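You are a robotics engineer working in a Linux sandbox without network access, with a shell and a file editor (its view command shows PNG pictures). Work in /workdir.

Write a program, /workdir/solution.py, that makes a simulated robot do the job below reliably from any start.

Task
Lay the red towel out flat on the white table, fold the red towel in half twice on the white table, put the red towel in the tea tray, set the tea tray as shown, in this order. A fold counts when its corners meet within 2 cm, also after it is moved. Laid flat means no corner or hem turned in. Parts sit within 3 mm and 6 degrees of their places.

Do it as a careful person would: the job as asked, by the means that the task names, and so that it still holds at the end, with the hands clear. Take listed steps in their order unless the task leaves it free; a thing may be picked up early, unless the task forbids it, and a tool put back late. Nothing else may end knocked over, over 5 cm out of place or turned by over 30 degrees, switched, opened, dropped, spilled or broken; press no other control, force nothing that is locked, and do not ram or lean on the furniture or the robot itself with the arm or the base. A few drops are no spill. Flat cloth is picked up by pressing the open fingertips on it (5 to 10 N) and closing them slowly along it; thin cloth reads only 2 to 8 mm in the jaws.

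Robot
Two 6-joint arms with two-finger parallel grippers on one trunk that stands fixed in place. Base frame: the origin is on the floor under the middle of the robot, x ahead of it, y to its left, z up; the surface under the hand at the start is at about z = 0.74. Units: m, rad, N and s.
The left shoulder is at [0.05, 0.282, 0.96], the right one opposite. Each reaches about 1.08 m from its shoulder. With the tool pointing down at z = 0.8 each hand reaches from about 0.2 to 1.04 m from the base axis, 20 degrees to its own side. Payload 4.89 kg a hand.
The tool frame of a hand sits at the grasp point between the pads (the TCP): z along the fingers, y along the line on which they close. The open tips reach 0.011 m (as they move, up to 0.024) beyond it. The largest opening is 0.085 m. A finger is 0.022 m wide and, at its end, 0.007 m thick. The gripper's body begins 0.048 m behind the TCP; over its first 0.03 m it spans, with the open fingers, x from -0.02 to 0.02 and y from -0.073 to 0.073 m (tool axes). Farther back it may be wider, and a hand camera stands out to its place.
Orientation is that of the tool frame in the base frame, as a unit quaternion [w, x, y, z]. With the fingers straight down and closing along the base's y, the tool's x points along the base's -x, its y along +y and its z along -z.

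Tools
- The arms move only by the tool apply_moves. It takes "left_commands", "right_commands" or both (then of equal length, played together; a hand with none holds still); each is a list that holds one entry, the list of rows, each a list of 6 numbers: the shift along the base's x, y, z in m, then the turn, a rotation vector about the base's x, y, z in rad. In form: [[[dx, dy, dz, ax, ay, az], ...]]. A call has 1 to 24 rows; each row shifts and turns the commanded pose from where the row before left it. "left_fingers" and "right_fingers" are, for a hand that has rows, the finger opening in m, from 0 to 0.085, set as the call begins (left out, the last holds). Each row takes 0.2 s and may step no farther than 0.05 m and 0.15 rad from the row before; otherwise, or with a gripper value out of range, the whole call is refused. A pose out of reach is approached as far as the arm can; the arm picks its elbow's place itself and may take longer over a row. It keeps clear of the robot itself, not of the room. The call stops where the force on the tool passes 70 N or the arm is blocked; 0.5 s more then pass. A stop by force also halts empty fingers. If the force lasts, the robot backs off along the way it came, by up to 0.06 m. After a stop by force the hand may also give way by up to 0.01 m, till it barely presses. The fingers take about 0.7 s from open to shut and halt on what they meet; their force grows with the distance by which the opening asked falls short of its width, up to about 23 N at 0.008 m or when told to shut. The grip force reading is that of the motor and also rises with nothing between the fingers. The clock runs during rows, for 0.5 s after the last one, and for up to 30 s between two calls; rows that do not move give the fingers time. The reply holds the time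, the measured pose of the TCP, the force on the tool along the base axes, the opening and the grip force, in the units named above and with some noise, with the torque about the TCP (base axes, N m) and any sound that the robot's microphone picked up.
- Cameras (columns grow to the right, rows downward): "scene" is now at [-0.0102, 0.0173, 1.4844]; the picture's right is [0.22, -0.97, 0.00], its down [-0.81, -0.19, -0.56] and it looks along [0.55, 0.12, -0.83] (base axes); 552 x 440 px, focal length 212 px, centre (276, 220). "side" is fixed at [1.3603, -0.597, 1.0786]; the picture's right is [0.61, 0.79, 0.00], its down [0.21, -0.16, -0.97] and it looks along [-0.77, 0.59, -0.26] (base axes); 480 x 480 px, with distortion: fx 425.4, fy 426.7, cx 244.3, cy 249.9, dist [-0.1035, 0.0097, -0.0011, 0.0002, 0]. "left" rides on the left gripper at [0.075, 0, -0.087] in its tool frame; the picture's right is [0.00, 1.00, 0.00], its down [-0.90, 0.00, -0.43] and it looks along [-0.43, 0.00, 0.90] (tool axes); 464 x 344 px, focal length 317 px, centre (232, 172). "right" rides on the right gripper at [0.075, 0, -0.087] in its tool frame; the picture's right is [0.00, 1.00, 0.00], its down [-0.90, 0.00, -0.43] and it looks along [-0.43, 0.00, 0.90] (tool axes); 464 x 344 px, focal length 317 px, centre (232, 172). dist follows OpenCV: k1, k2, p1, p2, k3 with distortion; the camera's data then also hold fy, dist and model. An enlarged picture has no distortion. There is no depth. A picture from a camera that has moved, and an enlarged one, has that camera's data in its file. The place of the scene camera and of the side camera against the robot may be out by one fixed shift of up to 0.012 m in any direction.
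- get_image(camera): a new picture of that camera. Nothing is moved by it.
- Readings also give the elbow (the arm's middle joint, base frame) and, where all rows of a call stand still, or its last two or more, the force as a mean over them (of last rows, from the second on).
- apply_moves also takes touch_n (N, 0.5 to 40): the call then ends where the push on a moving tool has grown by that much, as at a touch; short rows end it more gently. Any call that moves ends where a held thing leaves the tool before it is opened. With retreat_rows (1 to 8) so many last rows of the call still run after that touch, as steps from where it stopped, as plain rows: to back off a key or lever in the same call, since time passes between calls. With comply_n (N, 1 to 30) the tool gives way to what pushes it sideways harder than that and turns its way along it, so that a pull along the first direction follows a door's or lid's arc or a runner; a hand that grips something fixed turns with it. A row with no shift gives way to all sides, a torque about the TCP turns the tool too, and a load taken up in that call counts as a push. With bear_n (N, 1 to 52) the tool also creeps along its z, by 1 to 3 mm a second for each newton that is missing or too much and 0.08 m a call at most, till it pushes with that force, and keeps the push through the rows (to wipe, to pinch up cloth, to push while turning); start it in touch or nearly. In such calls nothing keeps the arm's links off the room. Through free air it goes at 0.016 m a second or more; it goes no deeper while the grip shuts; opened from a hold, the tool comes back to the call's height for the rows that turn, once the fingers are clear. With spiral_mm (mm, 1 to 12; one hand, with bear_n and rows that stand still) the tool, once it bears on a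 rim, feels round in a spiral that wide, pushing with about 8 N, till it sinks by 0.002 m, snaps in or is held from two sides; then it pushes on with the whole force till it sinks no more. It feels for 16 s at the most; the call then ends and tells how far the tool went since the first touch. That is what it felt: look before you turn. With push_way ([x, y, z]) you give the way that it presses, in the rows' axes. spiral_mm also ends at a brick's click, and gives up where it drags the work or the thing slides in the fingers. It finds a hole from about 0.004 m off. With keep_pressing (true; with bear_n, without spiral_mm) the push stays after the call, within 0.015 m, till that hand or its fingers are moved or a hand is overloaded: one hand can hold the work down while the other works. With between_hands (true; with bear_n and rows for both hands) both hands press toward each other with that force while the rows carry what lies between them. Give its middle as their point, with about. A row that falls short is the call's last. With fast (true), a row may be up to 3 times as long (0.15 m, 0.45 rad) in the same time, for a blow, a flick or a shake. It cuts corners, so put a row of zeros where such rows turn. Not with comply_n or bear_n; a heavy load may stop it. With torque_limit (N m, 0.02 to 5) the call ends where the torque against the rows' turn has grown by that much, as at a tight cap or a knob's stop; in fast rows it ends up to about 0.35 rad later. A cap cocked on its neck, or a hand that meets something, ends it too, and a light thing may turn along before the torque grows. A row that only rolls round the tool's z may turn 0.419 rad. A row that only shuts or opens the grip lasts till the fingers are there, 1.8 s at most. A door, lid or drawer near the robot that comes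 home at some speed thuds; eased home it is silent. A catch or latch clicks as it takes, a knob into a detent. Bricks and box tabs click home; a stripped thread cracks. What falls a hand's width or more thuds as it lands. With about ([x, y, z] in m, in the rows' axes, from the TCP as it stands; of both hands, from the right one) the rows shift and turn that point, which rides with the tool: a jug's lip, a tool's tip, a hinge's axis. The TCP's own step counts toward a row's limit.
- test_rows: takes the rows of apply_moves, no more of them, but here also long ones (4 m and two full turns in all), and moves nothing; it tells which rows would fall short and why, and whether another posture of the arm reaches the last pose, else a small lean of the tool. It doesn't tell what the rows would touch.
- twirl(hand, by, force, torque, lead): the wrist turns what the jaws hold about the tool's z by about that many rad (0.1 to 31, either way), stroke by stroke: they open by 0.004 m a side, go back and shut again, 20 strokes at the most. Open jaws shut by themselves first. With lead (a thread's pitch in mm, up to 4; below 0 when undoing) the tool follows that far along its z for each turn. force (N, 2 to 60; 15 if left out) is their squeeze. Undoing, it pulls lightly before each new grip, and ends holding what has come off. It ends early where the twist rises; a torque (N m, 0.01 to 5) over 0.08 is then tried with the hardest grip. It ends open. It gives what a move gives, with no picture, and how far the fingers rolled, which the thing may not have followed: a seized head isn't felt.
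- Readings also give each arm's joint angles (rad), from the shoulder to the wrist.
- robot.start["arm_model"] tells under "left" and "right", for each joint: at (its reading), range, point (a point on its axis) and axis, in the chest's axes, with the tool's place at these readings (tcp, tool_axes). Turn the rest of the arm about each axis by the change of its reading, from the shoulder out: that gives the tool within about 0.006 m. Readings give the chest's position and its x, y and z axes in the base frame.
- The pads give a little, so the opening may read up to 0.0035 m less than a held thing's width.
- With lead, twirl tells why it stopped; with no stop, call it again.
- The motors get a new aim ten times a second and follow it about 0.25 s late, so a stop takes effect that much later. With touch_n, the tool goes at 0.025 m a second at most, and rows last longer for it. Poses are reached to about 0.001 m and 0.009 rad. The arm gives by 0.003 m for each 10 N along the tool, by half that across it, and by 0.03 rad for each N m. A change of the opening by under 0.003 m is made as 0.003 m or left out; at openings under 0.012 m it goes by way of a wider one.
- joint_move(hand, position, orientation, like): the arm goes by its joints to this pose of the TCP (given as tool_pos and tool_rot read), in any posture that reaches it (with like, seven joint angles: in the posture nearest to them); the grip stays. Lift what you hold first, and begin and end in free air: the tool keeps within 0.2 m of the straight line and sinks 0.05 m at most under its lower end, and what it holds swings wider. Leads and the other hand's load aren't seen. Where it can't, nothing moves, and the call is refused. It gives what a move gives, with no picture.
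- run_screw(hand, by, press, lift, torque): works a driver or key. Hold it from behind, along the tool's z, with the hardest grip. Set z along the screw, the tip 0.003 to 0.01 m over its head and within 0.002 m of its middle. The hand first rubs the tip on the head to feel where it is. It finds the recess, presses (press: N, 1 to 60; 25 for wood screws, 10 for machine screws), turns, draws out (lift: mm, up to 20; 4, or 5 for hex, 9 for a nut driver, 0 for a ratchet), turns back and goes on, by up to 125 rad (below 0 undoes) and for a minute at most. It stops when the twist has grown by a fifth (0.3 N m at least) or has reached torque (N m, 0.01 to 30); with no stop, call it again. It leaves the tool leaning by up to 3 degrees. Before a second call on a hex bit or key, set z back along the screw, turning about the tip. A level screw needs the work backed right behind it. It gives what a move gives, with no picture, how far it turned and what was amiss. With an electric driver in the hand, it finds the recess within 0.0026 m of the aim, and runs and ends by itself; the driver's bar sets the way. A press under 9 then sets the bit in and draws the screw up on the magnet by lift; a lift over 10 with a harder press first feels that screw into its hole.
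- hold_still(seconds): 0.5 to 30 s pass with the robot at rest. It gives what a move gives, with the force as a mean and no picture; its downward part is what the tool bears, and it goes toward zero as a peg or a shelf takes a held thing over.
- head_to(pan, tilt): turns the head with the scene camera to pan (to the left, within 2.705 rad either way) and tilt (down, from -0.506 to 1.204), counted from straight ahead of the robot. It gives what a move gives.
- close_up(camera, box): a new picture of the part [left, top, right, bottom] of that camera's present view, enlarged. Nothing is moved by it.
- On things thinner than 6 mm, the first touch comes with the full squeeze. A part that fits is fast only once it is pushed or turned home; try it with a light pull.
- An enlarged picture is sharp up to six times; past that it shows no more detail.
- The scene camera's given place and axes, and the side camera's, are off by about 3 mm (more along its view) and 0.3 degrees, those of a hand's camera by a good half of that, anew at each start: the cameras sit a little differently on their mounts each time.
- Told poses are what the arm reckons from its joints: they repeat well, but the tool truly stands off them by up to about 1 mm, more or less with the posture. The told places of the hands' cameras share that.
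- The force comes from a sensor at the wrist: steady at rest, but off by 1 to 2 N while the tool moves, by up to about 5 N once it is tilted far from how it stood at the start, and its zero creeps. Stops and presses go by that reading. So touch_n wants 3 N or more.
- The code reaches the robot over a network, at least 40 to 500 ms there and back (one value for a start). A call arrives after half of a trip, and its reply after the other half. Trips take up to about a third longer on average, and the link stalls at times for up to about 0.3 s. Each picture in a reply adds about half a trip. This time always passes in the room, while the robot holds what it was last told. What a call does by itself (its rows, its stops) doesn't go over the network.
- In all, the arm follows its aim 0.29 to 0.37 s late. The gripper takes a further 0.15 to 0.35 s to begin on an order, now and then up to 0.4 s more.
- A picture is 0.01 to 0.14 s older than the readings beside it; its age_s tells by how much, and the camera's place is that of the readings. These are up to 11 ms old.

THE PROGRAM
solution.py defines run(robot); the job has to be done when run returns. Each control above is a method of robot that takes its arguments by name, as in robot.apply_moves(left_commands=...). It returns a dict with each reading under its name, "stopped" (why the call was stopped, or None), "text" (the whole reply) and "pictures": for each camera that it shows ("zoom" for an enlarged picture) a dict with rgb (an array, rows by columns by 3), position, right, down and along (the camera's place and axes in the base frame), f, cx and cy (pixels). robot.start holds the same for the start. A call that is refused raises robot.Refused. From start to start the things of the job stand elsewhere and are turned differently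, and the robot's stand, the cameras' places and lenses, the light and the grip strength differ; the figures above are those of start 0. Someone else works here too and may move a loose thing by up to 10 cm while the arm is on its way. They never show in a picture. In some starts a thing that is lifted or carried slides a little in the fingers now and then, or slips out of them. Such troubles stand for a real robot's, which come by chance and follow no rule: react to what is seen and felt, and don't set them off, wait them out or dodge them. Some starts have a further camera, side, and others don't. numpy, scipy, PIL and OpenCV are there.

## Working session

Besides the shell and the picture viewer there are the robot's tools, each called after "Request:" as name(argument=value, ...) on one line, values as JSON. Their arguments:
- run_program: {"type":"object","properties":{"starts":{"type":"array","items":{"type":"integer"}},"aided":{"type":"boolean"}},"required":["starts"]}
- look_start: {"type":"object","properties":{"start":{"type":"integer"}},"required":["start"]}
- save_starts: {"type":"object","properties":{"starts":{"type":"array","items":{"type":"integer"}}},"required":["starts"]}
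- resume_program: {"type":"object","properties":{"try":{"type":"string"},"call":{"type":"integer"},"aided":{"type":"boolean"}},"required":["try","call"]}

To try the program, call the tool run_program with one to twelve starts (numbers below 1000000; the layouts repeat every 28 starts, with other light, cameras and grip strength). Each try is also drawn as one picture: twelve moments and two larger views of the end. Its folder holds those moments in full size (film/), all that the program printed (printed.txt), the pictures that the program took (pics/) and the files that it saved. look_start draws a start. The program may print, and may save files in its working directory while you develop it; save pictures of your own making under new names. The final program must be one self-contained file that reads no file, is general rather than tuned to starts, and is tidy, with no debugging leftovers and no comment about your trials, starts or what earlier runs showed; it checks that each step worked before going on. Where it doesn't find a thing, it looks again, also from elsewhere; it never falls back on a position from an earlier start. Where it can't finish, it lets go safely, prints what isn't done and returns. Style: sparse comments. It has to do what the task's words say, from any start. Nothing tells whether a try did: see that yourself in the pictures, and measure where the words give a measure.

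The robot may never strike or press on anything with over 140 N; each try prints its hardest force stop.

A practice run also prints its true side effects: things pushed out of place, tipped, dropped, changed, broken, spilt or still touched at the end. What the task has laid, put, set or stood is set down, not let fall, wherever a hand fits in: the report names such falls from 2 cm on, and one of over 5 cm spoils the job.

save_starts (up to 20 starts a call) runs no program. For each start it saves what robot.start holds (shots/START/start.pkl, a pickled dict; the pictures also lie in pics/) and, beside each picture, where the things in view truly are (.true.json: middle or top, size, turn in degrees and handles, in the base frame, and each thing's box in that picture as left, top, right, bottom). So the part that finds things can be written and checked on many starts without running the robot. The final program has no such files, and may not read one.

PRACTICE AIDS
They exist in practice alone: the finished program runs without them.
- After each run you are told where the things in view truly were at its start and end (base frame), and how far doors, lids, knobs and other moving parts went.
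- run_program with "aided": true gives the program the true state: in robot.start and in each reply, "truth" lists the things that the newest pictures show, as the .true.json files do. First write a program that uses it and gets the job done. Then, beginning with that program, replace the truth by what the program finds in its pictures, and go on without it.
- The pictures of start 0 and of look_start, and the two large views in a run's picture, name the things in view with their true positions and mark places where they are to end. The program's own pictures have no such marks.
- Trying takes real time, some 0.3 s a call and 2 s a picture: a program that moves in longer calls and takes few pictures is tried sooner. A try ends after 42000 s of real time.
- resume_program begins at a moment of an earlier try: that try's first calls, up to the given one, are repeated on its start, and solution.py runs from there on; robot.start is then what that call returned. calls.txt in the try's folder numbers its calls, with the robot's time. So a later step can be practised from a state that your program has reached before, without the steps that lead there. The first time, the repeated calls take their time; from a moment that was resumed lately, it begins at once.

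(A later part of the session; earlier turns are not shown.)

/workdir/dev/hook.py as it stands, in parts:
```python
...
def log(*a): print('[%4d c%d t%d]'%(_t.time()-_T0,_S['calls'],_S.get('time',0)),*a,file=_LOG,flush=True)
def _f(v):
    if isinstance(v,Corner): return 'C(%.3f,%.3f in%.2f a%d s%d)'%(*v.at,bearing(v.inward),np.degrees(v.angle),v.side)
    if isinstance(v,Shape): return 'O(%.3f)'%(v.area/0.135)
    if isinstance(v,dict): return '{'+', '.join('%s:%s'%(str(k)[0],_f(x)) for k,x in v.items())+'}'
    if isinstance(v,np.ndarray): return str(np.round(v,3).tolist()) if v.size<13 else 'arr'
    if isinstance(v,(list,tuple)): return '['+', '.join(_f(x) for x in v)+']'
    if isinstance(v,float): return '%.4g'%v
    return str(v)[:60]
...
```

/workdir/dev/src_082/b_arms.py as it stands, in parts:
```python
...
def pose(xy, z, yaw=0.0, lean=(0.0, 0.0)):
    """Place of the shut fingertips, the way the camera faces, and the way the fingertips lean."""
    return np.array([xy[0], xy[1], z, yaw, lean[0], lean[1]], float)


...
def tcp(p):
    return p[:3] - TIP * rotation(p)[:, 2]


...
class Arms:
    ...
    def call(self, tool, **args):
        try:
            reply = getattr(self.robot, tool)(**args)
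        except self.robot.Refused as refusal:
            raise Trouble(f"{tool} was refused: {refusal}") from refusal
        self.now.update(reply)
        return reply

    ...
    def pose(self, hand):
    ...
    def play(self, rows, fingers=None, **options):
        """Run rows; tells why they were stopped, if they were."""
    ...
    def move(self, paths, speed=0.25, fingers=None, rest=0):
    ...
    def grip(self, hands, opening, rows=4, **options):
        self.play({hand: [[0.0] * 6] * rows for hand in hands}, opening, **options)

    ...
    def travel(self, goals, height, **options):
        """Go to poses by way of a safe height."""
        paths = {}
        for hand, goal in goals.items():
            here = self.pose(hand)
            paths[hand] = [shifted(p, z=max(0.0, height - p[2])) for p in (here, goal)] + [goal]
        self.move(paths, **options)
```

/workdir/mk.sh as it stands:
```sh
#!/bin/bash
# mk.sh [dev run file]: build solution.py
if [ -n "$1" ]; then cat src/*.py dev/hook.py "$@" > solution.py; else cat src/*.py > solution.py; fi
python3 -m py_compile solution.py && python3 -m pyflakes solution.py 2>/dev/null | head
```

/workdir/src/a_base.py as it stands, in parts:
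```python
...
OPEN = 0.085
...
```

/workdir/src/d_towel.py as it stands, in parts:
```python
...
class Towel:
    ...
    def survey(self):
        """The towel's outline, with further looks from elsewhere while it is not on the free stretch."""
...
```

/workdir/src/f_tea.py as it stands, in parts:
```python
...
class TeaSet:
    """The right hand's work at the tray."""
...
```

Request:
run_program(starts=[197], aided=true)

```text
start 197: the program ran to its end; ended at 16 s after 9 calls; force stops 0; side effects: none; picture: runs/089_start197/film.png
truly, at the start (base frame, m): red towel middle [0.93, -0.049, 0.768], its own corners [[0.955, -0.044, 0.741], [1.036, -0.049, 0.741], [0.87, -0.022, 0.755], [0.772, -0.105, 0.743]], 17% lying open; white table top [0.87, 0.085, 0.74], turned 0.0 degrees; tea tray top [0.395, -0.138, 0.744], turned 0.0 degrees; glass holder middle [0.262, 0.101, 0.755], turned 26.0 degrees; gold-rimmed tea glass middle [0.239, 0.189, 0.78], turned -7.0 degrees; glass holder middle [0.365, 0.111, 0.755], turned 13.0 degrees; gold-rimmed tea glass middle [0.326, 0.189, 0.78], turned -16.0 degrees; glass holder middle [0.444, 0.1, 0.755], turned 1.0 degrees; gold-rimmed tea glass middle [0.447, 0.19, 0.78], turned 50.0 degrees; sugar shaker middle [0.519, 0.099, 0.772], turned -3.0 degrees; tea tray leaflet middle [0.44, 0.344, 0.873], turned 0.0 degrees; upholstery button middle [0.52, 0.5, 0.806], turned 90.0 degrees; upholstery button middle [0.52, 0.545, 0.806], turned 90.0 degrees; button press ram middle [0.36, 0.55, 0.896], slid to 0.0 (shut 0.0, open 0.042); button press lever middle [0.375, 0.582, 1.125], turned to -0.0 degrees (shut 0.0, open 80.0); upholstery button middle [0.52, 0.59, 0.806], turned 90.0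 degrees
truly, at the end (base frame, m): red towel middle [0.93, -0.049, 0.768], its own corners [[0.955, -0.044, 0.741], [1.036, -0.049, 0.741], [0.87, -0.022, 0.755], [0.772, -0.105, 0.743]], 17% lying open; white table top [0.87, 0.085, 0.74], turned 0.0 degrees; tea tray top [0.395, -0.138, 0.744], turned 0.0 degrees; glass holder middle [0.262, 0.101, 0.755], turned 26.0 degrees; gold-rimmed tea glass middle [0.239, 0.189, 0.78], turned -7.0 degrees; glass holder middle [0.365, 0.111, 0.755], turned 13.0 degrees; gold-rimmed tea glass middle [0.326, 0.189, 0.78], turned -16.0 degrees; glass holder middle [0.444, 0.1, 0.755], turned 1.0 degrees; gold-rimmed tea glass middle [0.447, 0.19, 0.78], turned 50.0 degrees; sugar shaker middle [0.519, 0.099, 0.772], turned -3.0 degrees; tea tray leaflet middle [0.44, 0.344, 0.873], turned 0.0 degrees; tea tray middle [0.395, -0.095, 0.752], turned 0.0 degrees
truly, parts that move: button press ram slides from 0 (shut) to 42 (open) mm: 0 at the start, 0 to 0 on the way, 0 at the end; button press lever turns from 0 (shut) to 80 (open) degrees: -0 at the start, -0 to -0 on the way, -0 at the end
```

```bash
cd /workdir; cat runs/089_start197/log.txt
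```

```text
[   1 c1 t2] ['left'] 9 L [0.85, 0.299, 1.099, 0.002, 0.301, 0.0] R [0.69, -0.315, 1.019, 0.0, 0.0, 0.0] [-0.045, 0.337, 0.0, 1.431, 1.768, 1.571, -0.047] 
[   4 c2 t5] ['right'] 11 L [0.85, 0.3, 1.1, 0.004, 0.301, 0.001] R [0.42, 0.005, 0.9, 0.0, 0.0, 0.0] [0.627, 0.253, 0.0, 1.869, 2.122, 1.573, 0.625] 
[   6 c3 t8] ['right'] 8 L [0.85, 0.3, 1.1, 0.004, 0.301, 0.001] R [0.24, 0.189, 0.875, 0.2, -0.002, -0.002] [1.07, 0.449, 0.0, 1.662, 2.108, 1.571, 0.869] 
[   7 c4 t9] ['left'] 3 L [0.85, 0.3, 1.1, -0.008, 0.301, -0.003] R [0.24, 0.189, 0.875, 0.2, -0.002, -0.002] [1.07, 0.449, 0.0, 1.662, 2.11, 1.571, 0.871] 
[   8 c5 t10] ['right'] 16 L [0.851, 0.299, 1.1, -0.008, 0.301, -0.003] R [0.24, 0.188, 0.905, 0.2, -0.002, -0.0] [1.07, 0.414, 0.0, 1.627, 2.04, 1.571, 0.871] 
[   9 c6 t12] ['right'] 12 L [0.851, 0.299, 1.1, -0.008, 0.301, -0.003] R [0.201, 0.19, 0.897, 0.342, 0.021, -0.006] [1.136, 0.407, 0.0, 1.663, 2.072, 1.593, 0.794] 
[   9 c6 t12] ! TEA survey the right hand fell short
[   9 c6 t12] T the right hand fell short
[  10 c7 t13] ['left'] 3 L [0.85, 0.3, 1.1, 0.004, 0.301, 0.001] R [0.202, 0.19, 0.897, 0.342, 0.02, -0.009] [1.136, 0.407, 0.0, 1.663, 2.072, 1.592, 0.794] 
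[  11 c8 t14] ['right'] 17 L [0.85, 0.3, 1.1, 0.002, 0.301, 0.0] R [0.201, 0.19, 0.906, 0.342, 0.02, -0.009] [1.136, 0.396, 0.0, 1.651, 2.051, 1.592, 0.794] 
[  12 c9 t15] ['right'] 13 L [0.85, 0.3, 1.1, 0.002, 0.301, 0.0] R [0.201, 0.19, 0.906, 0.342, 0.02, -0.009] [1.136, 0.398, 0.0, 1.651, 2.051, 1.592, 0.794] 
[  12 c9 t15] ! TEA survey the right hand fell short
[  12 c9 t15] T the right hand fell short
```

```bash
cd /workdir; cat > dev/p.py <<'EOF'
def run(robot):
    arms=Arms(robot); edge=-0.281
    tea=TeaSet(arms,edge)
    _pl=Arms.play
    def pl(self,rows,fingers=None,**o):
        r=_pl(self,rows,fingers,**o)
        log(list(rows),len(list(rows.values())[0]),'L',_f(self.pose('left')),'R',_f(self.pose('right')),self.now['left_elbow'],self.now['right_elbow'],repr(r),'|',[l for l in self.now['text'].split('\n') if ':' not in l[:22]])
        return r
    Arms.play=pl
    arms.travel({"left": pose((0.85, 0.3), 1.1, lean=(0.3, 0))}, 0.9, fingers=OPEN)
    arms.travel({"right": pose((0.42,0.005),0.9)},0.9)
    arms.travel({"right": pose((0.2395,0.1886),0.875,0.2)},0.85)
    try: tea.survey()
    except Trouble as e: log('T',e)
    log(arms.now['text'])
    arms.grip(['right'],None,3)
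    arms.move({'right':pose((0.42,0.05),0.89)})
    arms.travel({"right": pose((0.2395,0.1886),0.875,0.2)},0.85)
    rows,_=arms.rows({'right':[pose((0.2395,0.1886),0.95,0.2),pose((0.66,0.17),0.99,-1.35)]},0.25)
    r=robot.test_rows(right_commands=[rows['right']]); log(r['text'])
    arms.play(rows); log(arms.now['text'])
    arms.grip(['right'],None,3)
    arms.play({'right':[[0.0,-0.03,0,0,0,0]]*2})
    arms.grip(['right'],None,3)
    arms.play({'right':[[0.0,-0.03,0,0,0,0]]*2})
    arms.grip(['right'],None,3)
EOF
./mk.sh dev/p.py
```

```text
(no output)
```

Request:
run_program(starts=[197], aided=true)

```text
start 197: the program ran to its end; ended at 27 s after 16 calls; force stops 0; side effects: none; picture: runs/090_start197/film.png
truly, at the start (base frame, m): red towel middle [0.93, -0.049, 0.768], its own corners [[0.955, -0.044, 0.741], [1.036, -0.049, 0.741], [0.87, -0.022, 0.755], [0.772, -0.105, 0.743]], 17% lying open; white table top [0.87, 0.085, 0.74], turned 0.0 degrees; tea tray top [0.395, -0.138, 0.744], turned 0.0 degrees; glass holder middle [0.262, 0.101, 0.755], turned 26.0 degrees; gold-rimmed tea glass middle [0.239, 0.189, 0.78], turned -7.0 degrees; glass holder middle [0.365, 0.111, 0.755], turned 13.0 degrees; gold-rimmed tea glass middle [0.326, 0.189, 0.78], turned -16.0 degrees; glass holder middle [0.444, 0.1, 0.755], turned 1.0 degrees; gold-rimmed tea glass middle [0.447, 0.19, 0.78], turned 50.0 degrees; sugar shaker middle [0.519, 0.099, 0.772], turned -3.0 degrees; tea tray leaflet middle [0.44, 0.344, 0.873], turned 0.0 degrees; upholstery button middle [0.52, 0.5, 0.806], turned 90.0 degrees; upholstery button middle [0.52, 0.545, 0.806], turned 90.0 degrees; button press ram middle [0.36, 0.55, 0.896], slid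 to 0.0 (shut 0.0, open 0.042); button press lever middle [0.375, 0.582, 1.125], turned to -0.0 degrees (shut 0.0, open 80.0); upholstery button middle [0.52, 0.59, 0.806], turned 90.0 degrees
truly, at the end (base frame, m): red towel middle [0.93, -0.049, 0.768], its own corners [[0.955, -0.044, 0.741], [1.036, -0.049, 0.741], [0.87, -0.022, 0.755], [0.772, -0.105, 0.743]], 17% lying open; white table top [0.87, 0.085, 0.74], turned 0.0 degrees; tea tray top [0.395, -0.138, 0.744], turned 0.0 degrees; glass holder middle [0.262, 0.101, 0.755], turned 26.0 degrees; gold-rimmed tea glass middle [0.239, 0.189, 0.78], turned -7.0 degrees; glass holder middle [0.365, 0.111, 0.755], turned 13.0 degrees; gold-rimmed tea glass middle [0.326, 0.189, 0.78], turned -16.0 degrees; glass holder middle [0.444, 0.1, 0.755], turned 1.0 degrees; gold-rimmed tea glass middle [0.447, 0.19, 0.78], turned 50.0 degrees; sugar shaker middle [0.519, 0.099, 0.772], turned -3.0 degrees; tea tray middle [0.395, -0.095, 0.752], turned 0.0 degrees; tea tray leaflet middle [0.44, 0.344, 0.873], turned 0.0 degrees
truly, parts that move: button press ram slides from 0 (shut) to 42 (open) mm: 0 at the start, 0 to 0 on the way, 0 at the end; button press lever turns from 0 (shut) to 80 (open) degrees: -0 at the start, -0 to -0 on the way, -0 at the end
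```

```bash
cd /workdir; cat runs/090_start197/log.txt
```

```text
[   1 c1 t2] ['left'] 9 L [0.85, 0.299, 1.099, 0.002, 0.301, 0.0] R [0.69, -0.315, 1.019, 0.0, 0.0, 0.0] [0.2819, 0.4171, 1.3229] [0.2, -0.4191, 1.3608] None | ["left joints allow a turn about the tool's z of: [2.967, -2.967]"]
[   3 c2 t5] ['right'] 11 L [0.85, 0.3, 1.1, 0.004, 0.301, 0.001] R [0.42, 0.005, 0.9, 0.0, 0.0, 0.0] [0.281, 0.417, 1.3231] [0.142, -0.3522, 1.3709] None | ["right joints allow a turn about the tool's z of: [2.443, -3.665]"]
[   5 c3 t8] ['right'] 8 L [0.85, 0.3, 1.1, 0.004, 0.301, 0.001] R [0.24, 0.188, 0.875, 0.198, -0.004, -0.0] [0.281, 0.417, 1.3231] [0.142, -0.2551, 1.3429] None | ["right joints allow a turn about the tool's z of: [0.349, -3.84]"]
[   6 c4 t9] ['left'] 3 L [0.851, 0.3, 1.1, -0.008, 0.301, -0.003] R [0.24, 0.188, 0.875, 0.198, -0.004, -0.0] [0.2821, 0.417, 1.323] [0.142, -0.2551, 1.3429] None | ["left joints allow a turn about the tool's z of: [2.967, -2.967]"]
[   7 c5 t10] ['right'] 16 L [0.851, 0.3, 1.1, -0.008, 0.301, -0.003] R [0.24, 0.188, 0.905, 0.198, -0.004, -0.0] [0.2821, 0.417, 1.323] [0.1359, -0.2671, 1.349] None | ['right hand out of reach, approached as far as the arm can: row 1 (row 1: the arm would meet the other arm; short by 0.008 m and 0.0 rad)', "right joints allow a turn about the tool's z of: [2.094, -3.84]"]
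[   8 c6 t12] ['right'] 12 L [0.851, 0.3, 1.1, -0.008, 0.301, -0.003] R [0.201, 0.19, 0.897, 0.346, 0.014, -0.008] [0.2821, 0.417, 1.323] [0.1249, -0.264, 1.35] None | ['right hand out of reach, approached as far as the arm can: row 2 (row 2: the arm would meet the other arm; short by 0.031 m and 0.105 rad)', "right joints allow a turn about the tool's z of: [0.175, 0.0]"]
[   8 c6 t12] ! TEA survey the right hand fell short
[   8 c6 t12] T the right hand fell short
[   8 c6 t12] time: 12.0
left_tool_pos: [0.8436, 0.2996, 1.1227]
left_tool_rot: [0.15, 0.004, 0.989, -0.001]
left_contact_force: [-0.7, -0.3, 0.0]
left_moment: [0.02, -0.1, 0.0]
left_grip_width: 0.0851
left_grasp_force: 0.0
left_joint angles: [-0.019, 0.55, 0.0, 1.018, 1.868, 1.562, -0.024]
left_elbow: [0.2821, 0.417, 1.323]
right_tool_pos: [0.2009, 0.1904, 0.9209]
right_tool_rot: [0.006, -0.172, 0.985, -0.005]
right_contact_force: [0.3, 0.2, -0.3]
right_moment: [-0.02, 0.05, -0.01]
right_grip_width: 0.0851
right_grasp_force: 0.0
right_joint angles: [1.136, 0.408, 0.0, 1.66, 2.066, 1.588, 0.791]
right_elbow: [0.1249, -0.264, 1.35]
right hand out of reach, approached as far as the arm can: row 2 (row 2: the arm would meet the other arm; short by 0.031 m and 0.105 rad)
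right joints allow a turn about the tool's z of: [0.175, 0.0]
chest position: [-0.0, -0.0001, 0.9599]
chest axes: [[1.0, 0.0, 0.0], [0.0, 1.0, 0.0], [0.0, 0.0, 1.0]]
head pan, tilt: [0.164, 0.962]
[   9 c7 t13] ['right'] 3 L [0.851, 0.3, 1.1, -0.008, 0.301, -0.003] R [0.202, 0.19, 0.897, 0.344, 0.014, -0.008] [0.2821, 0.417, 1.323] [0.1249, -0.264, 1.35] None | ["right joints allow a turn about the tool's z of: [0.175, 0.0]"]
[  11 c8 t15] ['right'] 6 L [0.85, 0.3, 1.1, -0.008, 0.301, -0.003] R [0.42, 0.049, 0.89, 0.004, 0.002, -0.006] [0.2821, 0.417, 1.323] [0.1659, -0.324, 1.3601] None | ["right joints allow a turn about the tool's z of: [2.269, -3.665]"]
[  13 c9 t18] ['right'] 7 L [0.85, 0.3, 1.1, -0.008, 0.301, -0.003] R [0.239, 0.189, 0.875, 0.198, 0.001, 0.006] [0.2811, 0.418, 1.3228] [0.142, -0.2552, 1.343] None | ["right joints allow a turn about the tool's z of: [0.349, -3.84]"]
[  13 c9 t18] right hand would fall short: row 1, 2, 3, 4, 5, 6, 7, 8, 9, 10, 11, 12, 13, 14 (row 1: the arm would meet the other arm; short by 0.007 m and 0.0 rad; another posture of the arm reaches the last pose)
[  14 c10 t19] ['right'] 14 L [0.85, 0.3, 1.1, -0.008, 0.301, -0.003] R [0.239, 0.189, 0.906, 0.198, 0.001, 0.006] [0.2811, 0.418, 1.3228] [0.135, -0.2681, 1.3499] None | ['right hand out of reach, approached as far as the arm can: row 1 (row 1: the arm would meet the other arm; short by 0.007 m and 0.0 rad)', "right joints allow a turn about the tool's z of: [2.094, -3.84]"]
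[  14 c10 t19] time: 19.4
left_tool_pos: [0.8432, 0.3, 1.1229]
left_tool_rot: [0.15, 0.004, 0.989, -0.001]
left_contact_force: [-1.1, -0.1, -0.2]
left_moment: [0.0, -0.18, -0.01]
left_grip_width: 0.0851
left_grasp_force: 0.1
left_joint angles: [-0.021, 0.548, 0.0, 1.019, 1.868, 1.562, -0.026]
left_elbow: [0.2811, 0.418, 1.3228]
right_tool_pos: [0.2393, 0.1886, 0.9295]
right_tool_rot: [0.001, -0.099, 0.995, 0.003]
right_contact_force: [0.2, 0.0, -0.4]
right_moment: [-0.02, 0.05, -0.02]
right_grip_width: 0.0851
right_grasp_force: 0.1
right_joint angles: [1.07, 0.41, 0.0, 1.634, 2.051, 1.569, 0.873]
right_elbow: [0.135, -0.2681, 1.3499]
right hand out of reach, approached as far as the arm can: row 1 (row 1: the arm would meet the other arm; short by 0.007 m and 0.0 rad)
right joints allow a turn about the tool's z of: [2.094, -3.84]
chest position: [-0.0, -0.0001, 0.9599]
chest axes: [[1.0, 0.0, 0.0], [0.0, 1.0, 0.0], [0.0, 0.0, 1.0]]
head pan, tilt: [0.164, 0.962]
[  15 c11 t20] ['right'] 3 L [0.85, 0.3, 1.1, -0.008, 0.301, -0.003] R [0.239, 0.189, 0.905, 0.198, 0.001, 0.006] [0.2811, 0.418, 1.3228] [0.135, -0.2681, 1.3499] None | ["right joints allow a turn about the tool's z of: [2.094, -3.84]"]
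[  16 c12 t22] ['right'] 2 L [0.85, 0.3, 1.1, -0.008, 0.301, -0.003] R [0.239, 0.129, 0.906, 0.196, 0.002, 0.002] [0.2811, 0.418, 1.3228] [0.117, -0.3131, 1.3668] None | ["right joints allow a turn about the tool's z of: [2.094, -3.84]"]
[  17 c13 t23] ['right'] 3 L [0.85, 0.3, 1.1, -0.008, 0.301, -0.003] R [0.239, 0.129, 0.906, 0.196, 0.002, 0.0] [0.2811, 0.418, 1.3228] [0.117, -0.3131, 1.3668] None | ["right joints allow a turn about the tool's z of: [2.094, -3.84]"]
[  18 c14 t24] ['right'] 2 L [0.851, 0.3, 1.1, -0.008, 0.301, -0.003] R [0.24, 0.068, 0.906, 0.196, 0.002, 0.002] [0.2811, 0.418, 1.3228] [0.094, -0.359, 1.3793] None | ["right joints allow a turn about the tool's z of: [2.269, -3.665]"]
[  20 c15 t26] ['right'] 3 L [0.85, 0.3, 1.1, -0.008, 0.301, -0.003] R [0.24, 0.069, 0.906, 0.196, 0.002, 0.0] [0.2811, 0.418, 1.3228] [0.0949, -0.3579, 1.3789] None | ["right joints allow a turn about the tool's z of: [2.269, -3.665]"]
```

```bash
cd /workdir; cat > dev/p.py <<'EOF'
def run(robot):
    arms=Arms(robot); edge=-0.281
    _pl=Arms.play
    def pl(self,rows,fingers=None,**o):
        r=_pl(self,rows,fingers,**o)
        log(list(rows),len(list(rows.values())[0]),'t',self.now['time'],'R',_f(self.pose('right')),repr(r),'|',[l for l in self.now['text'].split('\n') if ':' not in l[:22] and 'allow' not in l])
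        return r
    Arms.play=pl
    arms.travel({"left": pose((0.85, 0.3), 1.1, lean=(0.3, 0))}, 0.9, fingers=OPEN)
    arms.move({'right':pose((0.8,-0.2),1.0)})
    log('stretch')
    arms.play({'right':[[0.03,0,0,0,0,0]]*12})
    arms.play({'right':[[-0.03,0,0,0,0,0]]*2})
    arms.play({'right':[[-0.03,0,0,0,0,0]]*4})
    arms.play({'right':[[-0.03,0,0,0,0,0]]*4})
    arms.move({'right':pose((0.6,-0.2),1.0)})
    log('roll')
    arms.play({'right':[[0.0,0,0,0,0,-0.14]]*24})
    arms.play({'right':[[0.003,0,0,0,0,-0.14]]*12})
    arms.play({'right':[[0,0,0,0,0,0.14]]*3})
    arms.play({'right':[[0,0,0,0,0,0.14]]*3})
    arms.play({'right':[[0,0,0,0,0,0.14]]*6})
    arms.move({'right':pose((0.5,-0.2),1.0)})
    log('self')
    arms.play({'right':[[-0.03,0.012,0,0,0,0]]*16})
    arms.play({'right':[[0.03,0,0,0,0,0]]*2})
    arms.play({'right':[[0.03,0,0,0,0,0]]*4})
    log(list(arms.now.keys()))
EOF
./mk.sh dev/p.py
```

```text
(no output)
```

Request:
run_program(starts=[197], aided=true)

```text
start 197: the program ran to its end; ended at 34 s after 16 calls; force stops 0; side effects: none; picture: runs/091_start197/film.png
truly, at the start (base frame, m): red towel middle [0.93, -0.049, 0.768], its own corners [[0.955, -0.044, 0.741], [1.036, -0.049, 0.741], [0.87, -0.022, 0.755], [0.772, -0.105, 0.743]], 17% lying open; white table top [0.87, 0.085, 0.74], turned 0.0 degrees; tea tray top [0.395, -0.138, 0.744], turned 0.0 degrees; glass holder middle [0.262, 0.101, 0.755], turned 26.0 degrees; gold-rimmed tea glass middle [0.239, 0.189, 0.78], turned -7.0 degrees; glass holder middle [0.365, 0.111, 0.755], turned 13.0 degrees; gold-rimmed tea glass middle [0.326, 0.189, 0.78], turned -16.0 degrees; glass holder middle [0.444, 0.1, 0.755], turned 1.0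 degrees; gold-rimmed tea glass middle [0.447, 0.19, 0.78], turned 50.0 degrees; sugar shaker middle [0.519, 0.099, 0.772], turned -3.0 degrees; tea tray leaflet middle [0.44, 0.344, 0.873], turned 0.0 degrees; upholstery button middle [0.52, 0.5, 0.806], turned 90.0 degrees; upholstery button middle [0.52, 0.545, 0.806], turned 90.0 degrees; button press ram middle [0.36, 0.55, 0.896], slid to 0.0 (shut 0.0, open 0.042); button press lever middle [0.375, 0.582, 1.125], turned to -0.0 degrees (shut 0.0, open 80.0); upholstery button middle [0.52, 0.59, 0.806], turned 90.0 degrees
truly, at the end (base frame, m): red towel middle [0.93, -0.049, 0.768], its own corners [[0.955, -0.044, 0.741], [1.036, -0.049, 0.741], [0.87, -0.022, 0.755], [0.772, -0.105, 0.743]], 17% lying open; white table top [0.87, 0.085, 0.74], turned 0.0 degrees; tea tray top [0.395, -0.138, 0.744], turned 0.0 degrees; glass holder middle [0.262, 0.101, 0.755], turned 26.0 degrees; gold-rimmed tea glass middle [0.239, 0.189, 0.78], turned -7.0 degrees; glass holder middle [0.365, 0.111, 0.755], turned 13.0 degrees; gold-rimmed tea glass middle [0.326, 0.189, 0.78], turned -16.0 degrees; glass holder middle [0.444, 0.1, 0.755], turned 1.0 degrees; gold-rimmed tea glass middle [0.447, 0.19, 0.78], turned 50.0 degrees; sugar shaker middle [0.519, 0.099, 0.772], turned -3.0 degrees; tea tray middle [0.395, -0.095, 0.752], turned 0.0 degrees
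truly, parts that move: button press ram slides from 0 (shut) to 42 (open) mm: 0 at the start, 0 to 0 on the way, 0 at the end; button press lever turns from 0 (shut) to 80 (open) degrees: -0 at the start, -0 to -0 on the way, -0 at the end
```

```bash
cd /workdir; cat runs/091_start197/log.txt
```

```text
[   1 c1 t2] ['left'] 9 t 2.6 R [0.69, -0.315, 1.019, 0.0, 0.0, 0.0] None | []
[   2 c2 t4] ['right'] 4 t 4.2 R [0.799, -0.2, 1.001, 0.002, -0.002, -0.002] None | []
[   2 c2 t4] stretch
[   4 c3 t6] ['right'] 12 t 6.1 R [0.901, -0.201, 0.999, 0.0, 0.004, 0.0] None | ['right hand out of reach, approached as far as the arm can: row 4 (row 4: joint 3 at its end (1 is at the shoulder); short by 0.019 m and 0.0 rad)']
[   5 c4 t7] ['right'] 2 t 7.6 R [0.841, -0.2, 1.0, 0.0, 0.006, 0.0] None | []
[   6 c5 t9] ['right'] 4 t 9.4 R [0.721, -0.2, 0.999, 0.0, 0.006, 0.0] None | []
[   7 c6 t11] ['right'] 4 t 11.1 R [0.601, -0.201, 0.999, 0.0, 0.006, 0.0] None | []
[   8 c7 t12] ['right'] 1 t 12.2 R [0.601, -0.199, 1.001, 0.0, 0.004, 0.0] None | []
[   8 c7 t12] roll
[  11 c8 t17] ['right'] 24 t 17.5 R [0.6, -0.202, 1.001, -2.909, 0.001, 0.008] None | ['right hand out of reach, approached as far as the arm can: row 22 (row 22: joint 6 at its end (1 is at the shoulder); short by 0.001 m and 0.14 rad)']
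[  13 c9 t18] ['right'] 12 t 18.7 R [0.601, -0.202, 1.001, -2.909, 0.001, 0.008] None | ['right hand out of reach, approached as far as the arm can: row 1 (row 1: joint 6 at its end (1 is at the shoulder); short by 0.003 m and 0.14 rad)']
[  14 c10 t20] ['right'] 3 t 20.2 R [0.601, -0.202, 1.001, -2.488, -0.003, 0.008] None | []
[  15 c11 t21] ['right'] 3 t 21.6 R [0.601, -0.202, 1.001, -2.074, -0.002, 0.008] None | []
[  16 c12 t23] ['right'] 6 t 23.7 R [0.601, -0.202, 1.001, -1.228, -0.008, 0.003] None | []
[  18 c13 t26] ['right'] 10 t 26.7 R [0.5, -0.199, 0.999, -0.002, 0.004, 0.002] None | []
[  18 c13 t26] self
[  21 c14 t30] ['right'] 16 t 30.7 R [0.041, -0.016, 0.999, -0.006, 0.004, 0.002] None | ["right hand out of reach, approached as far as the arm can: row 16 (row 16: the arm would meet the robot's body; short by 0.023 m and 0.0 rad)"]
[  22 c15 t32] ['right'] 2 t 32.0 R [0.101, -0.016, 0.999, -0.006, 0.0, 0.002] None | []
[  24 c16 t33] ['right'] 4 t 33.8 R [0.222, -0.016, 1.0, -0.006, 0.0, 0.004] None | []
[  24 c16 t33] ['stopped', 'text', 'time', 'left_tool_pos', 'left_tool_rot', 'left_contact_force', 'left_moment', 'left_grip_width', 'left_grasp_force', 'left_joint angles', 'left_elbow', 'right_tool_pos', 'right_tool_rot', 'right_contact_force', 'right_moment', 'right_grip_width', 'right_grasp_force', 'right_joint angles', 'right_elbow', 'chest position', 'chest axes', 'head pan, tilt', 'truth', 'pictures', 'arm_model', "left joints allow a turn about the tool's z of", "right joints allow a turn about the tool's z of", 'right hand out of reach, approached as far as the arm can']
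```

```bash
cd /workdir; cat > dev/p.py <<'EOF'
def run(robot):
    arms=Arms(robot); edge=-0.281
    _pl=Arms.play
    def pl(self,rows,fingers=None,**o):
        r=_pl(self,rows,fingers,**o)
        log(list(rows),len(list(rows.values())[0]),'t',self.now['time'],'L',_f(self.pose('left')),'R',_f(self.pose('right')),repr(r),'|',[l for l in self.now['text'].split('\n') if ':' not in l[:22] and 'allow' not in l])
        return r
    Arms.play=pl
    arms.move({"left": pose((0.8, 0.25), 1.0),'right':pose((0.5,-0.2),1.0)})
    log('stretch two')
    arms.play({'left':[[0.03,0,0,0,0,0]]*12,'right':[[0.02,0,0,0,0,0]]*12})
    arms.play({'left':[[-0.03,0,0,0,0,0]]*2,'right':[[-0.02,0,0,0,0,0]]*2})
    arms.play({'left':[[-0.03,0,0,0,0,0]]*2})
    arms.move({"left": pose((0.8, 0.25), 1.0),'right':pose((0.5,-0.2),1.0)})
    log('slow stretch')
    arms.play({'left':[[0.003,0,0,0,0,0]]*24})
    arms.play({'left':[[0.003,0,0,0,0,0]]*24})
    arms.play({'left':[[-0.03,0,0,0,0,0]]*2})
    arms.move({"left": pose((0.8, 0.25), 1.0),'right':pose((0.6,-0.2),1.0)})
    log('meet two')
    arms.play({'left':[[-0.015,-0.02,0,0,0,0]]*14,'right':[[0.0,0.02,0,0,0,0]]*14})
    arms.play({'left':[[0,0.03,0,0,0,0]]*2,'right':[[0,-0.03,0,0,0,0]]*2})
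    arms.move({"left": pose((0.8, 0.25), 1.0),'right':pose((0.65,-0.04),1.14,lean=(0.2,0))})
    log('meet one')
    arms.play({'left':[[-0.01,-0.03,0,0,0,-0.12]]*12})
    arms.play({'left':[[0,0.03,0,0,0,0]]*2})
    arms.play({'left':[[0,0.03,0,0,0,0]]*2})
EOF
./mk.sh dev/p.py; grep -rn "fell short" runs/0[678]*/log.txt | cut -c1-110 | grep -v 088_start197 | head -30
```

```text
runs/066_start136/log.txt:246:[6128 c592 t1480] ! open_out the right hand fell short
runs/066_start138/log.txt:78:[1622 c184 t426] ! open_out the right hand fell short
runs/066_start138/log.txt:171:[4378 c411 t982] ! open_out the right hand fell short
runs/066_start139/log.txt:99:[2778 c234 t638] ! open_out the right hand fell short
runs/066_start139/log.txt:179:[4637 c426 t1128] ! open_out the right hand fell short
runs/075_start144/log.txt:15:[ 290 c29 t80] ! pinch the left hand fell short
runs/075_start144/log.txt:16:[ 290 c29 t80] ! open_out the left hand fell short
runs/075_start144/log.txt:18:[ 310 c30 t84] ! let_go the left hand fell short
runs/089_start197/log.txt:7:[   9 c6 t12] ! TEA survey the right hand fell short
runs/089_start197/log.txt:8:[   9 c6 t12] T the right hand fell short
runs/089_start197/log.txt:12:[  12 c9 t15] ! TEA survey the right hand fell short
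runs/089_start197/log.txt:13:[  12 c9 t15] T the right hand fell short
```

Request:
run_program(starts=[197], aided=true)

```text
start 197: the program ran to its end; ended at 35 s after 15 calls; force stops 0; side effects: none; picture: runs/092_start197/film.png
truly, at the start (base frame, m): red towel middle [0.93, -0.049, 0.768], its own corners [[0.955, -0.044, 0.741], [1.036, -0.049, 0.741], [0.87, -0.022, 0.755], [0.772, -0.105, 0.743]], 17% lying open; white table top [0.87, 0.085, 0.74], turned 0.0 degrees; tea tray top [0.395, -0.138, 0.744], turned 0.0 degrees; glass holder middle [0.262, 0.101, 0.755], turned 26.0 degrees; gold-rimmed tea glass middle [0.239, 0.189, 0.78], turned -7.0 degrees; glass holder middle [0.365, 0.111, 0.755], turned 13.0 degrees; gold-rimmed tea glass middle [0.326, 0.189, 0.78], turned -16.0 degrees; glass holder middle [0.444, 0.1, 0.755], turned 1.0 degrees; gold-rimmed tea glass middle [0.447, 0.19, 0.78], turned 50.0 degrees; sugar shaker middle [0.519, 0.099, 0.772], turned -3.0 degrees; tea tray leaflet middle [0.44, 0.344, 0.873], turned 0.0 degrees; upholstery button middle [0.52, 0.5, 0.806], turned 90.0 degrees; upholstery button middle [0.52, 0.545, 0.806], turned 90.0 degrees; button press ram middle [0.36, 0.55, 0.896], slid to 0.0 (shut 0.0, open 0.042); button press lever middle [0.375, 0.582, 1.125], turned to -0.0 degrees (shut 0.0, open 80.0); upholstery button middle [0.52, 0.59, 0.806], turned 90.0 degrees
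truly, at the end (base frame, m): red towel middle [0.93, -0.049, 0.768], its own corners [[0.955, -0.044, 0.741], [1.036, -0.049, 0.741], [0.87, -0.022, 0.755], [0.772, -0.105, 0.743]], 17% lying open; white table top [0.87, 0.085, 0.74], turned 0.0 degrees; tea tray top [0.395, -0.138, 0.744], turned 0.0 degrees; glass holder middle [0.262, 0.101, 0.755], turned 26.0 degrees; gold-rimmed tea glass middle [0.239, 0.189, 0.78], turned -7.0 degrees; glass holder middle [0.365, 0.111, 0.755], turned 13.0 degrees; gold-rimmed tea glass middle [0.326, 0.189, 0.78], turned -16.0 degrees; glass holder middle [0.444, 0.1, 0.755], turned 1.0 degrees; gold-rimmed tea glass middle [0.447, 0.19, 0.78], turned 50.0 degrees; sugar shaker middle [0.519, 0.099, 0.772], turned -3.0 degrees; tea tray leaflet middle [0.44, 0.344, 0.873], turned 0.0 degrees
truly, parts that move: button press ram slides from 0 (shut) to 42 (open) mm: 0 at the start, 0 to 0 on the way, 0 at the end; button press lever turns from 0 (shut) to 80 (open) degrees: -0 at the start, -0 to -0 on the way, -0 at the end
```

```bash
cd /workdir; cat runs/092_start197/log.txt
```

```text
[   1 c1 t2] ['left', 'right'] 6 t 2.0 L [0.8, 0.25, 1.0, 0.002, -0.004, 0.002] R [0.499, -0.2, 1.0, 0.0, 0.004, -0.002] None | []
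[   1 c1 t2] stretch two
[   2 c2 t3] ['left', 'right'] 12 t 3.7 L [0.912, 0.25, 1.001, 0.002, 0.004, 0.0] R [0.58, -0.201, 1.0, 0.002, -0.002, -0.0] None | ['left hand out of reach, approached as far as the arm can: row 4 (row 4: joint 3 at its end (1 is at the shoulder); short by 0.007 m and 0.0 rad)']
[   4 c3 t6] ['left', 'right'] 2 t 6.0 L [0.853, 0.25, 0.998, 0.002, 0.0, 0.0] R [0.54, -0.2, 1.0, 0.0, 0.0, 0.0] None | []
[   5 c4 t7] ['left'] 2 t 7.2 L [0.793, 0.251, 0.998, 0.002, 0.002, 0.0] R [0.54, -0.2, 1.0, 0.002, 0.0, 0.0] None | []
[   6 c5 t9] ['left', 'right'] 1 t 9.2 L [0.799, 0.25, 1.001, 0.0, 0.004, 0.0] R [0.5, -0.2, 1.0, 0.002, 0.0, 0.0] None | []
[   6 c5 t9] slow stretch
[  10 c6 t14] ['left'] 24 t 14.9 L [0.871, 0.25, 1.001, 0.0, 0.002, 0.0] R [0.5, -0.2, 1.0, 0.0, 0.0, 0.0] None | []
[  13 c7 t18] ['left'] 24 t 18.8 L [0.912, 0.25, 1.001, 0.0, 0.006, -0.002] R [0.5, -0.2, 1.0, 0.0, 0.0, 0.0] None | ['left hand out of reach, approached as far as the arm can: row 15 (row 15: joint 3 at its end (1 is at the shoulder); short by 0.004 m and 0.0 rad)']
[  15 c8 t21] ['left'] 2 t 21.0 L [0.853, 0.25, 1.001, 0.0, 0.004, 0.0] R [0.5, -0.2, 1.0, 0.0, 0.0, 0.0] None | []
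[  16 c9 t22] ['left', 'right'] 3 t 22.5 L [0.8, 0.25, 1.001, 0.002, 0.006, -0.002] R [0.6, -0.2, 1.0, 0.002, -0.004, -0.0] None | []
[  16 c9 t22] meet two
[  18 c10 t25]    stop: stopped in row 11 (left hand): the arm was blocked (arm near the other arm); the commanded pose is now the mea
[  18 c10 t25] ['left', 'right'] 14 t 25.3 L [0.67, 0.077, 1.001, 0.002, 0.002, -0.004] R [0.6, -0.028, 1.0, -0.002, 0.0, 0.0] 'stopped in row 11 (left hand): the arm was blocked (arm near the other arm); the commanded pose is now the measured one' | ['stopped in row 11 (left hand): the arm was blocked (arm near the other arm); the commanded pose is now the measured one']
[  20 c11 t27] ['left', 'right'] 2 t 27.4 L [0.67, 0.138, 1.0, 0.0, 0.004, 0.0] R [0.6, -0.088, 1.0, 0.0, -0.002, -0.004] None | []
[  21 c12 t29] ['left', 'right'] 4 t 29.4 L [0.8, 0.25, 1.001, 0.0, 0.002, -0.002] R [0.65, -0.04, 1.14, -0.0, 0.202, 0.002] None | []
[  21 c12 t29] meet one
[  23 c13 t32] ['left'] 12 t 32.0 L [0.729, 0.037, 1.0, -0.849, 0.006, -0.001] R [0.65, -0.04, 1.14, -0.0, 0.202, 0.002] None | ['left hand out of reach, approached as far as the arm can: row 8 (row 8: the arm would meet the other arm; short by 0.029 m and 0.105 rad)']
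[  24 c14 t33] ['left'] 2 t 33.4 L [0.729, 0.097, 1.001, -0.849, 0.005, -0.002] R [0.65, -0.04, 1.14, -0.0, 0.202, 0.002] None | []
[  26 c15 t34] ['left'] 2 t 34.6 L [0.728, 0.158, 1.0, -0.849, 0.005, -0.002] R [0.65, -0.04, 1.14, -0.0, 0.202, 0.002] None | []
```

```bash
cd /workdir; cat > dev/p.py <<'EOF'
def run(robot):
    arms=Arms(robot); edge=-0.281
    tea=TeaSet(arms,edge)
    for name,lp in (('A',pose((0.85, 0.3), 1.1, lean=(0.3, 0))),('B',pose((0.78,0.3),1.3,lean=(0.6,0))),('D',pose((0.7,0.3),1.4,lean=(0.8,0)))):
        arms.move({'right':pose((0.4,0.0),0.9)})
        arms.move({"left": lp})
        log(name,arms.now['left_joint angles'],arms.now['left_elbow'])
        for x,y in ((0.2,0.15),(0.2,0.19),(0.2,0.23),(0.24,0.19),(0.24,0.23),(0.3,0.23),(0.5,0.23),(0.66,0.23)):
            out=[]
            for yaw in (-1.35,-0.6,0.2,1.5):
                zs=[0.76,0.8,0.84,0.88,0.92,0.96,1.0,1.04]
                start=pose((0.4,0.0),0.76,yaw)
                rows,ends=arms.rows({'right':[start,pose((x,y),0.76,yaw)]},0.25)
                r=rows['right']; big=[np.sum(r[:len(r)],0).tolist()]
                big=[np.r_[tcp(pose((x,y),0.76,yaw))-tcp(arms.pose('right')),0,0,yaw].tolist()]+[[0,0,0.04,0,0,0]]*7
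                t=robot.test_rows(right_commands=[big])['text']
                import re
                m=re.search(r'row (\d+)',t); out.append('%.2f'%zs[int(m.group(1))-1]+('m' if 'meet' in t else 'j') if m else 'ok')
            log('  ',x,y,out)
    arms.call('get_image',camera='scene')
EOF
./mk.sh dev/p.py
```

```text
(no output)
```

Request:
run_program(starts=[197], aided=true)

```text
start 197: the program ran to its end; ended at 40 s after 103 calls; force stops 0; side effects: none; picture: runs/093_start197/film.png
truly, at the start (base frame, m): red towel middle [0.93, -0.049, 0.768], its own corners [[0.955, -0.044, 0.741], [1.036, -0.049, 0.741], [0.87, -0.022, 0.755], [0.772, -0.105, 0.743]], 17% lying open; white table top [0.87, 0.085, 0.74], turned 0.0 degrees; tea tray top [0.395, -0.138, 0.744], turned 0.0 degrees; glass holder middle [0.262, 0.101, 0.755], turned 26.0 degrees; gold-rimmed tea glass middle [0.239, 0.189, 0.78], turned -7.0 degrees; glass holder middle [0.365, 0.111, 0.755], turned 13.0 degrees; gold-rimmed tea glass middle [0.326, 0.189, 0.78], turned -16.0 degrees; glass holder middle [0.444, 0.1, 0.755], turned 1.0 degrees; gold-rimmed tea glass middle [0.447, 0.19, 0.78], turned 50.0 degrees; sugar shaker middle [0.519, 0.099, 0.772], turned -3.0 degrees; tea tray leaflet middle [0.44, 0.344, 0.873], turned 0.0 degrees; upholstery button middle [0.52, 0.5, 0.806], turned 90.0 degrees; upholstery button middle [0.52, 0.545, 0.806], turned 90.0 degrees; button press ram middle [0.36, 0.55, 0.896], slid to 0.0 (shut 0.0, open 0.042); button press lever middle [0.375, 0.582, 1.125], turned to -0.0 degrees (shut 0.0, open 80.0); upholstery button middle [0.52, 0.59, 0.806], turned 90.0 degrees
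truly, at the end (base frame, m): red towel middle [0.93, -0.049, 0.768], its own corners [[0.955, -0.044, 0.741], [1.036, -0.049, 0.741], [0.87, -0.022, 0.755], [0.772, -0.105, 0.743]], 17% lying open; white table top [0.87, 0.085, 0.74], turned 0.0 degrees; tea tray top [0.395, -0.138, 0.744], turned 0.0 degrees; glass holder middle [0.262, 0.101, 0.755], turned 26.0 degrees; gold-rimmed tea glass middle [0.239, 0.189, 0.78], turned -7.0 degrees; glass holder middle [0.365, 0.111, 0.755], turned 13.0 degrees; gold-rimmed tea glass middle [0.326, 0.189, 0.78], turned -16.0 degrees; glass holder middle [0.444, 0.1, 0.755], turned 1.0 degrees; gold-rimmed tea glass middle [0.447, 0.19, 0.78], turned 50.0 degrees; sugar shaker middle [0.519, 0.099, 0.772], turned -3.0 degrees; tea tray middle [0.395, -0.095, 0.752], turned 0.0 degrees; tea tray leaflet middle [0.44, 0.344, 0.873], turned 0.0 degrees
truly, parts that move: button press ram slides from 0 (shut) to 42 (open) mm: 0 at the start, 0 to 0 on the way, 0 at the end; button press lever turns from 0 (shut) to 80 (open) degrees: -0 at the start, -0 to -0 on the way, -0 at the end
```

```bash
cd /workdir; cat runs/093_start197/log.txt
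```

```text
[   3 c2 t5] A [-0.019, 0.552, 0.0, 1.012, 1.859, 1.566, -0.016] [0.283, 0.417, 1.322]
[   5 c2 t5]    0.2 0.15 ['0.76m', '0.80m', 'ok', '0.76m']
[   6 c2 t5]    0.2 0.19 ['0.76m', '0.80m', '0.96m', '0.76m']
[   8 c2 t5]    0.2 0.23 ['0.76m', '0.80m', '0.80m', '0.76m']
[   9 c2 t5]    0.24 0.19 ['0.92m', '0.88m', '0.92m', '0.92m']
[  10 c2 t5]    0.24 0.23 ['0.84m', '0.84m', '0.84m', '0.84m']
[  12 c2 t5]    0.3 0.23 ['0.92m', '0.92m', '0.92m', '0.92m']
[  13 c2 t5]    0.5 0.23 ['ok', 'ok', 'ok', 'ok']
[  14 c2 t5]    0.66 0.23 ['1.00j', '1.00j', '1.00j', '1.00j']
[  16 c4 t17] B [-0.024, 0.244, 0.0, 1.093, 1.936, 1.559, -0.021] [0.1632, 0.4149, 1.3721]
[  17 c4 t17]    0.2 0.15 ['0.76m', '0.80m', '1.04m', '0.76m']
[  18 c4 t17]    0.2 0.19 ['0.76m', '0.80m', '0.96m', '0.76m']
[  20 c4 t17]    0.2 0.23 ['0.76m', '0.76m', '0.80m', '0.76m']
[  21 c4 t17]    0.24 0.19 ['1.00m', '1.00m', '1.00m', '1.00m']
[  23 c4 t17]    0.24 0.23 ['0.96m', '0.88m', '0.96m', '0.96m']
[  24 c4 t17]    0.3 0.23 ['ok', 'ok', 'ok', 'ok']
[  25 c4 t17]    0.5 0.23 ['ok', 'ok', 'ok', 'ok']
[  26 c4 t17]    0.66 0.23 ['1.00j', '1.00j', '1.00j', '1.00j']
[  28 c6 t30] D [-0.028, 0.012, 0.0, 1.225, 2.04, 1.553, -0.023] [0.065, 0.413, 1.3849]
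[  29 c6 t30]    0.2 0.15 ['0.76m', 'ok', 'ok', '0.76m']
[  31 c6 t30]    0.2 0.19 ['0.76m', '0.80m', 'ok', '0.76m']
[  32 c6 t30]    0.2 0.23 ['0.76m', '0.76m', '0.80m', '0.76m']
[  33 c6 t30]    0.24 0.19 ['ok', 'ok', 'ok', 'ok']
[  35 c6 t30]    0.24 0.23 ['ok', 'ok', 'ok', 'ok']
[  36 c6 t30]    0.3 0.23 ['ok', 'ok', 'ok', 'ok']
[  37 c6 t30]    0.5 0.23 ['ok', 'ok', 'ok', 'ok']
[  38 c6 t30]    0.66 0.23 ['1.00j', '1.00j', '1.00j', '1.00j']
```

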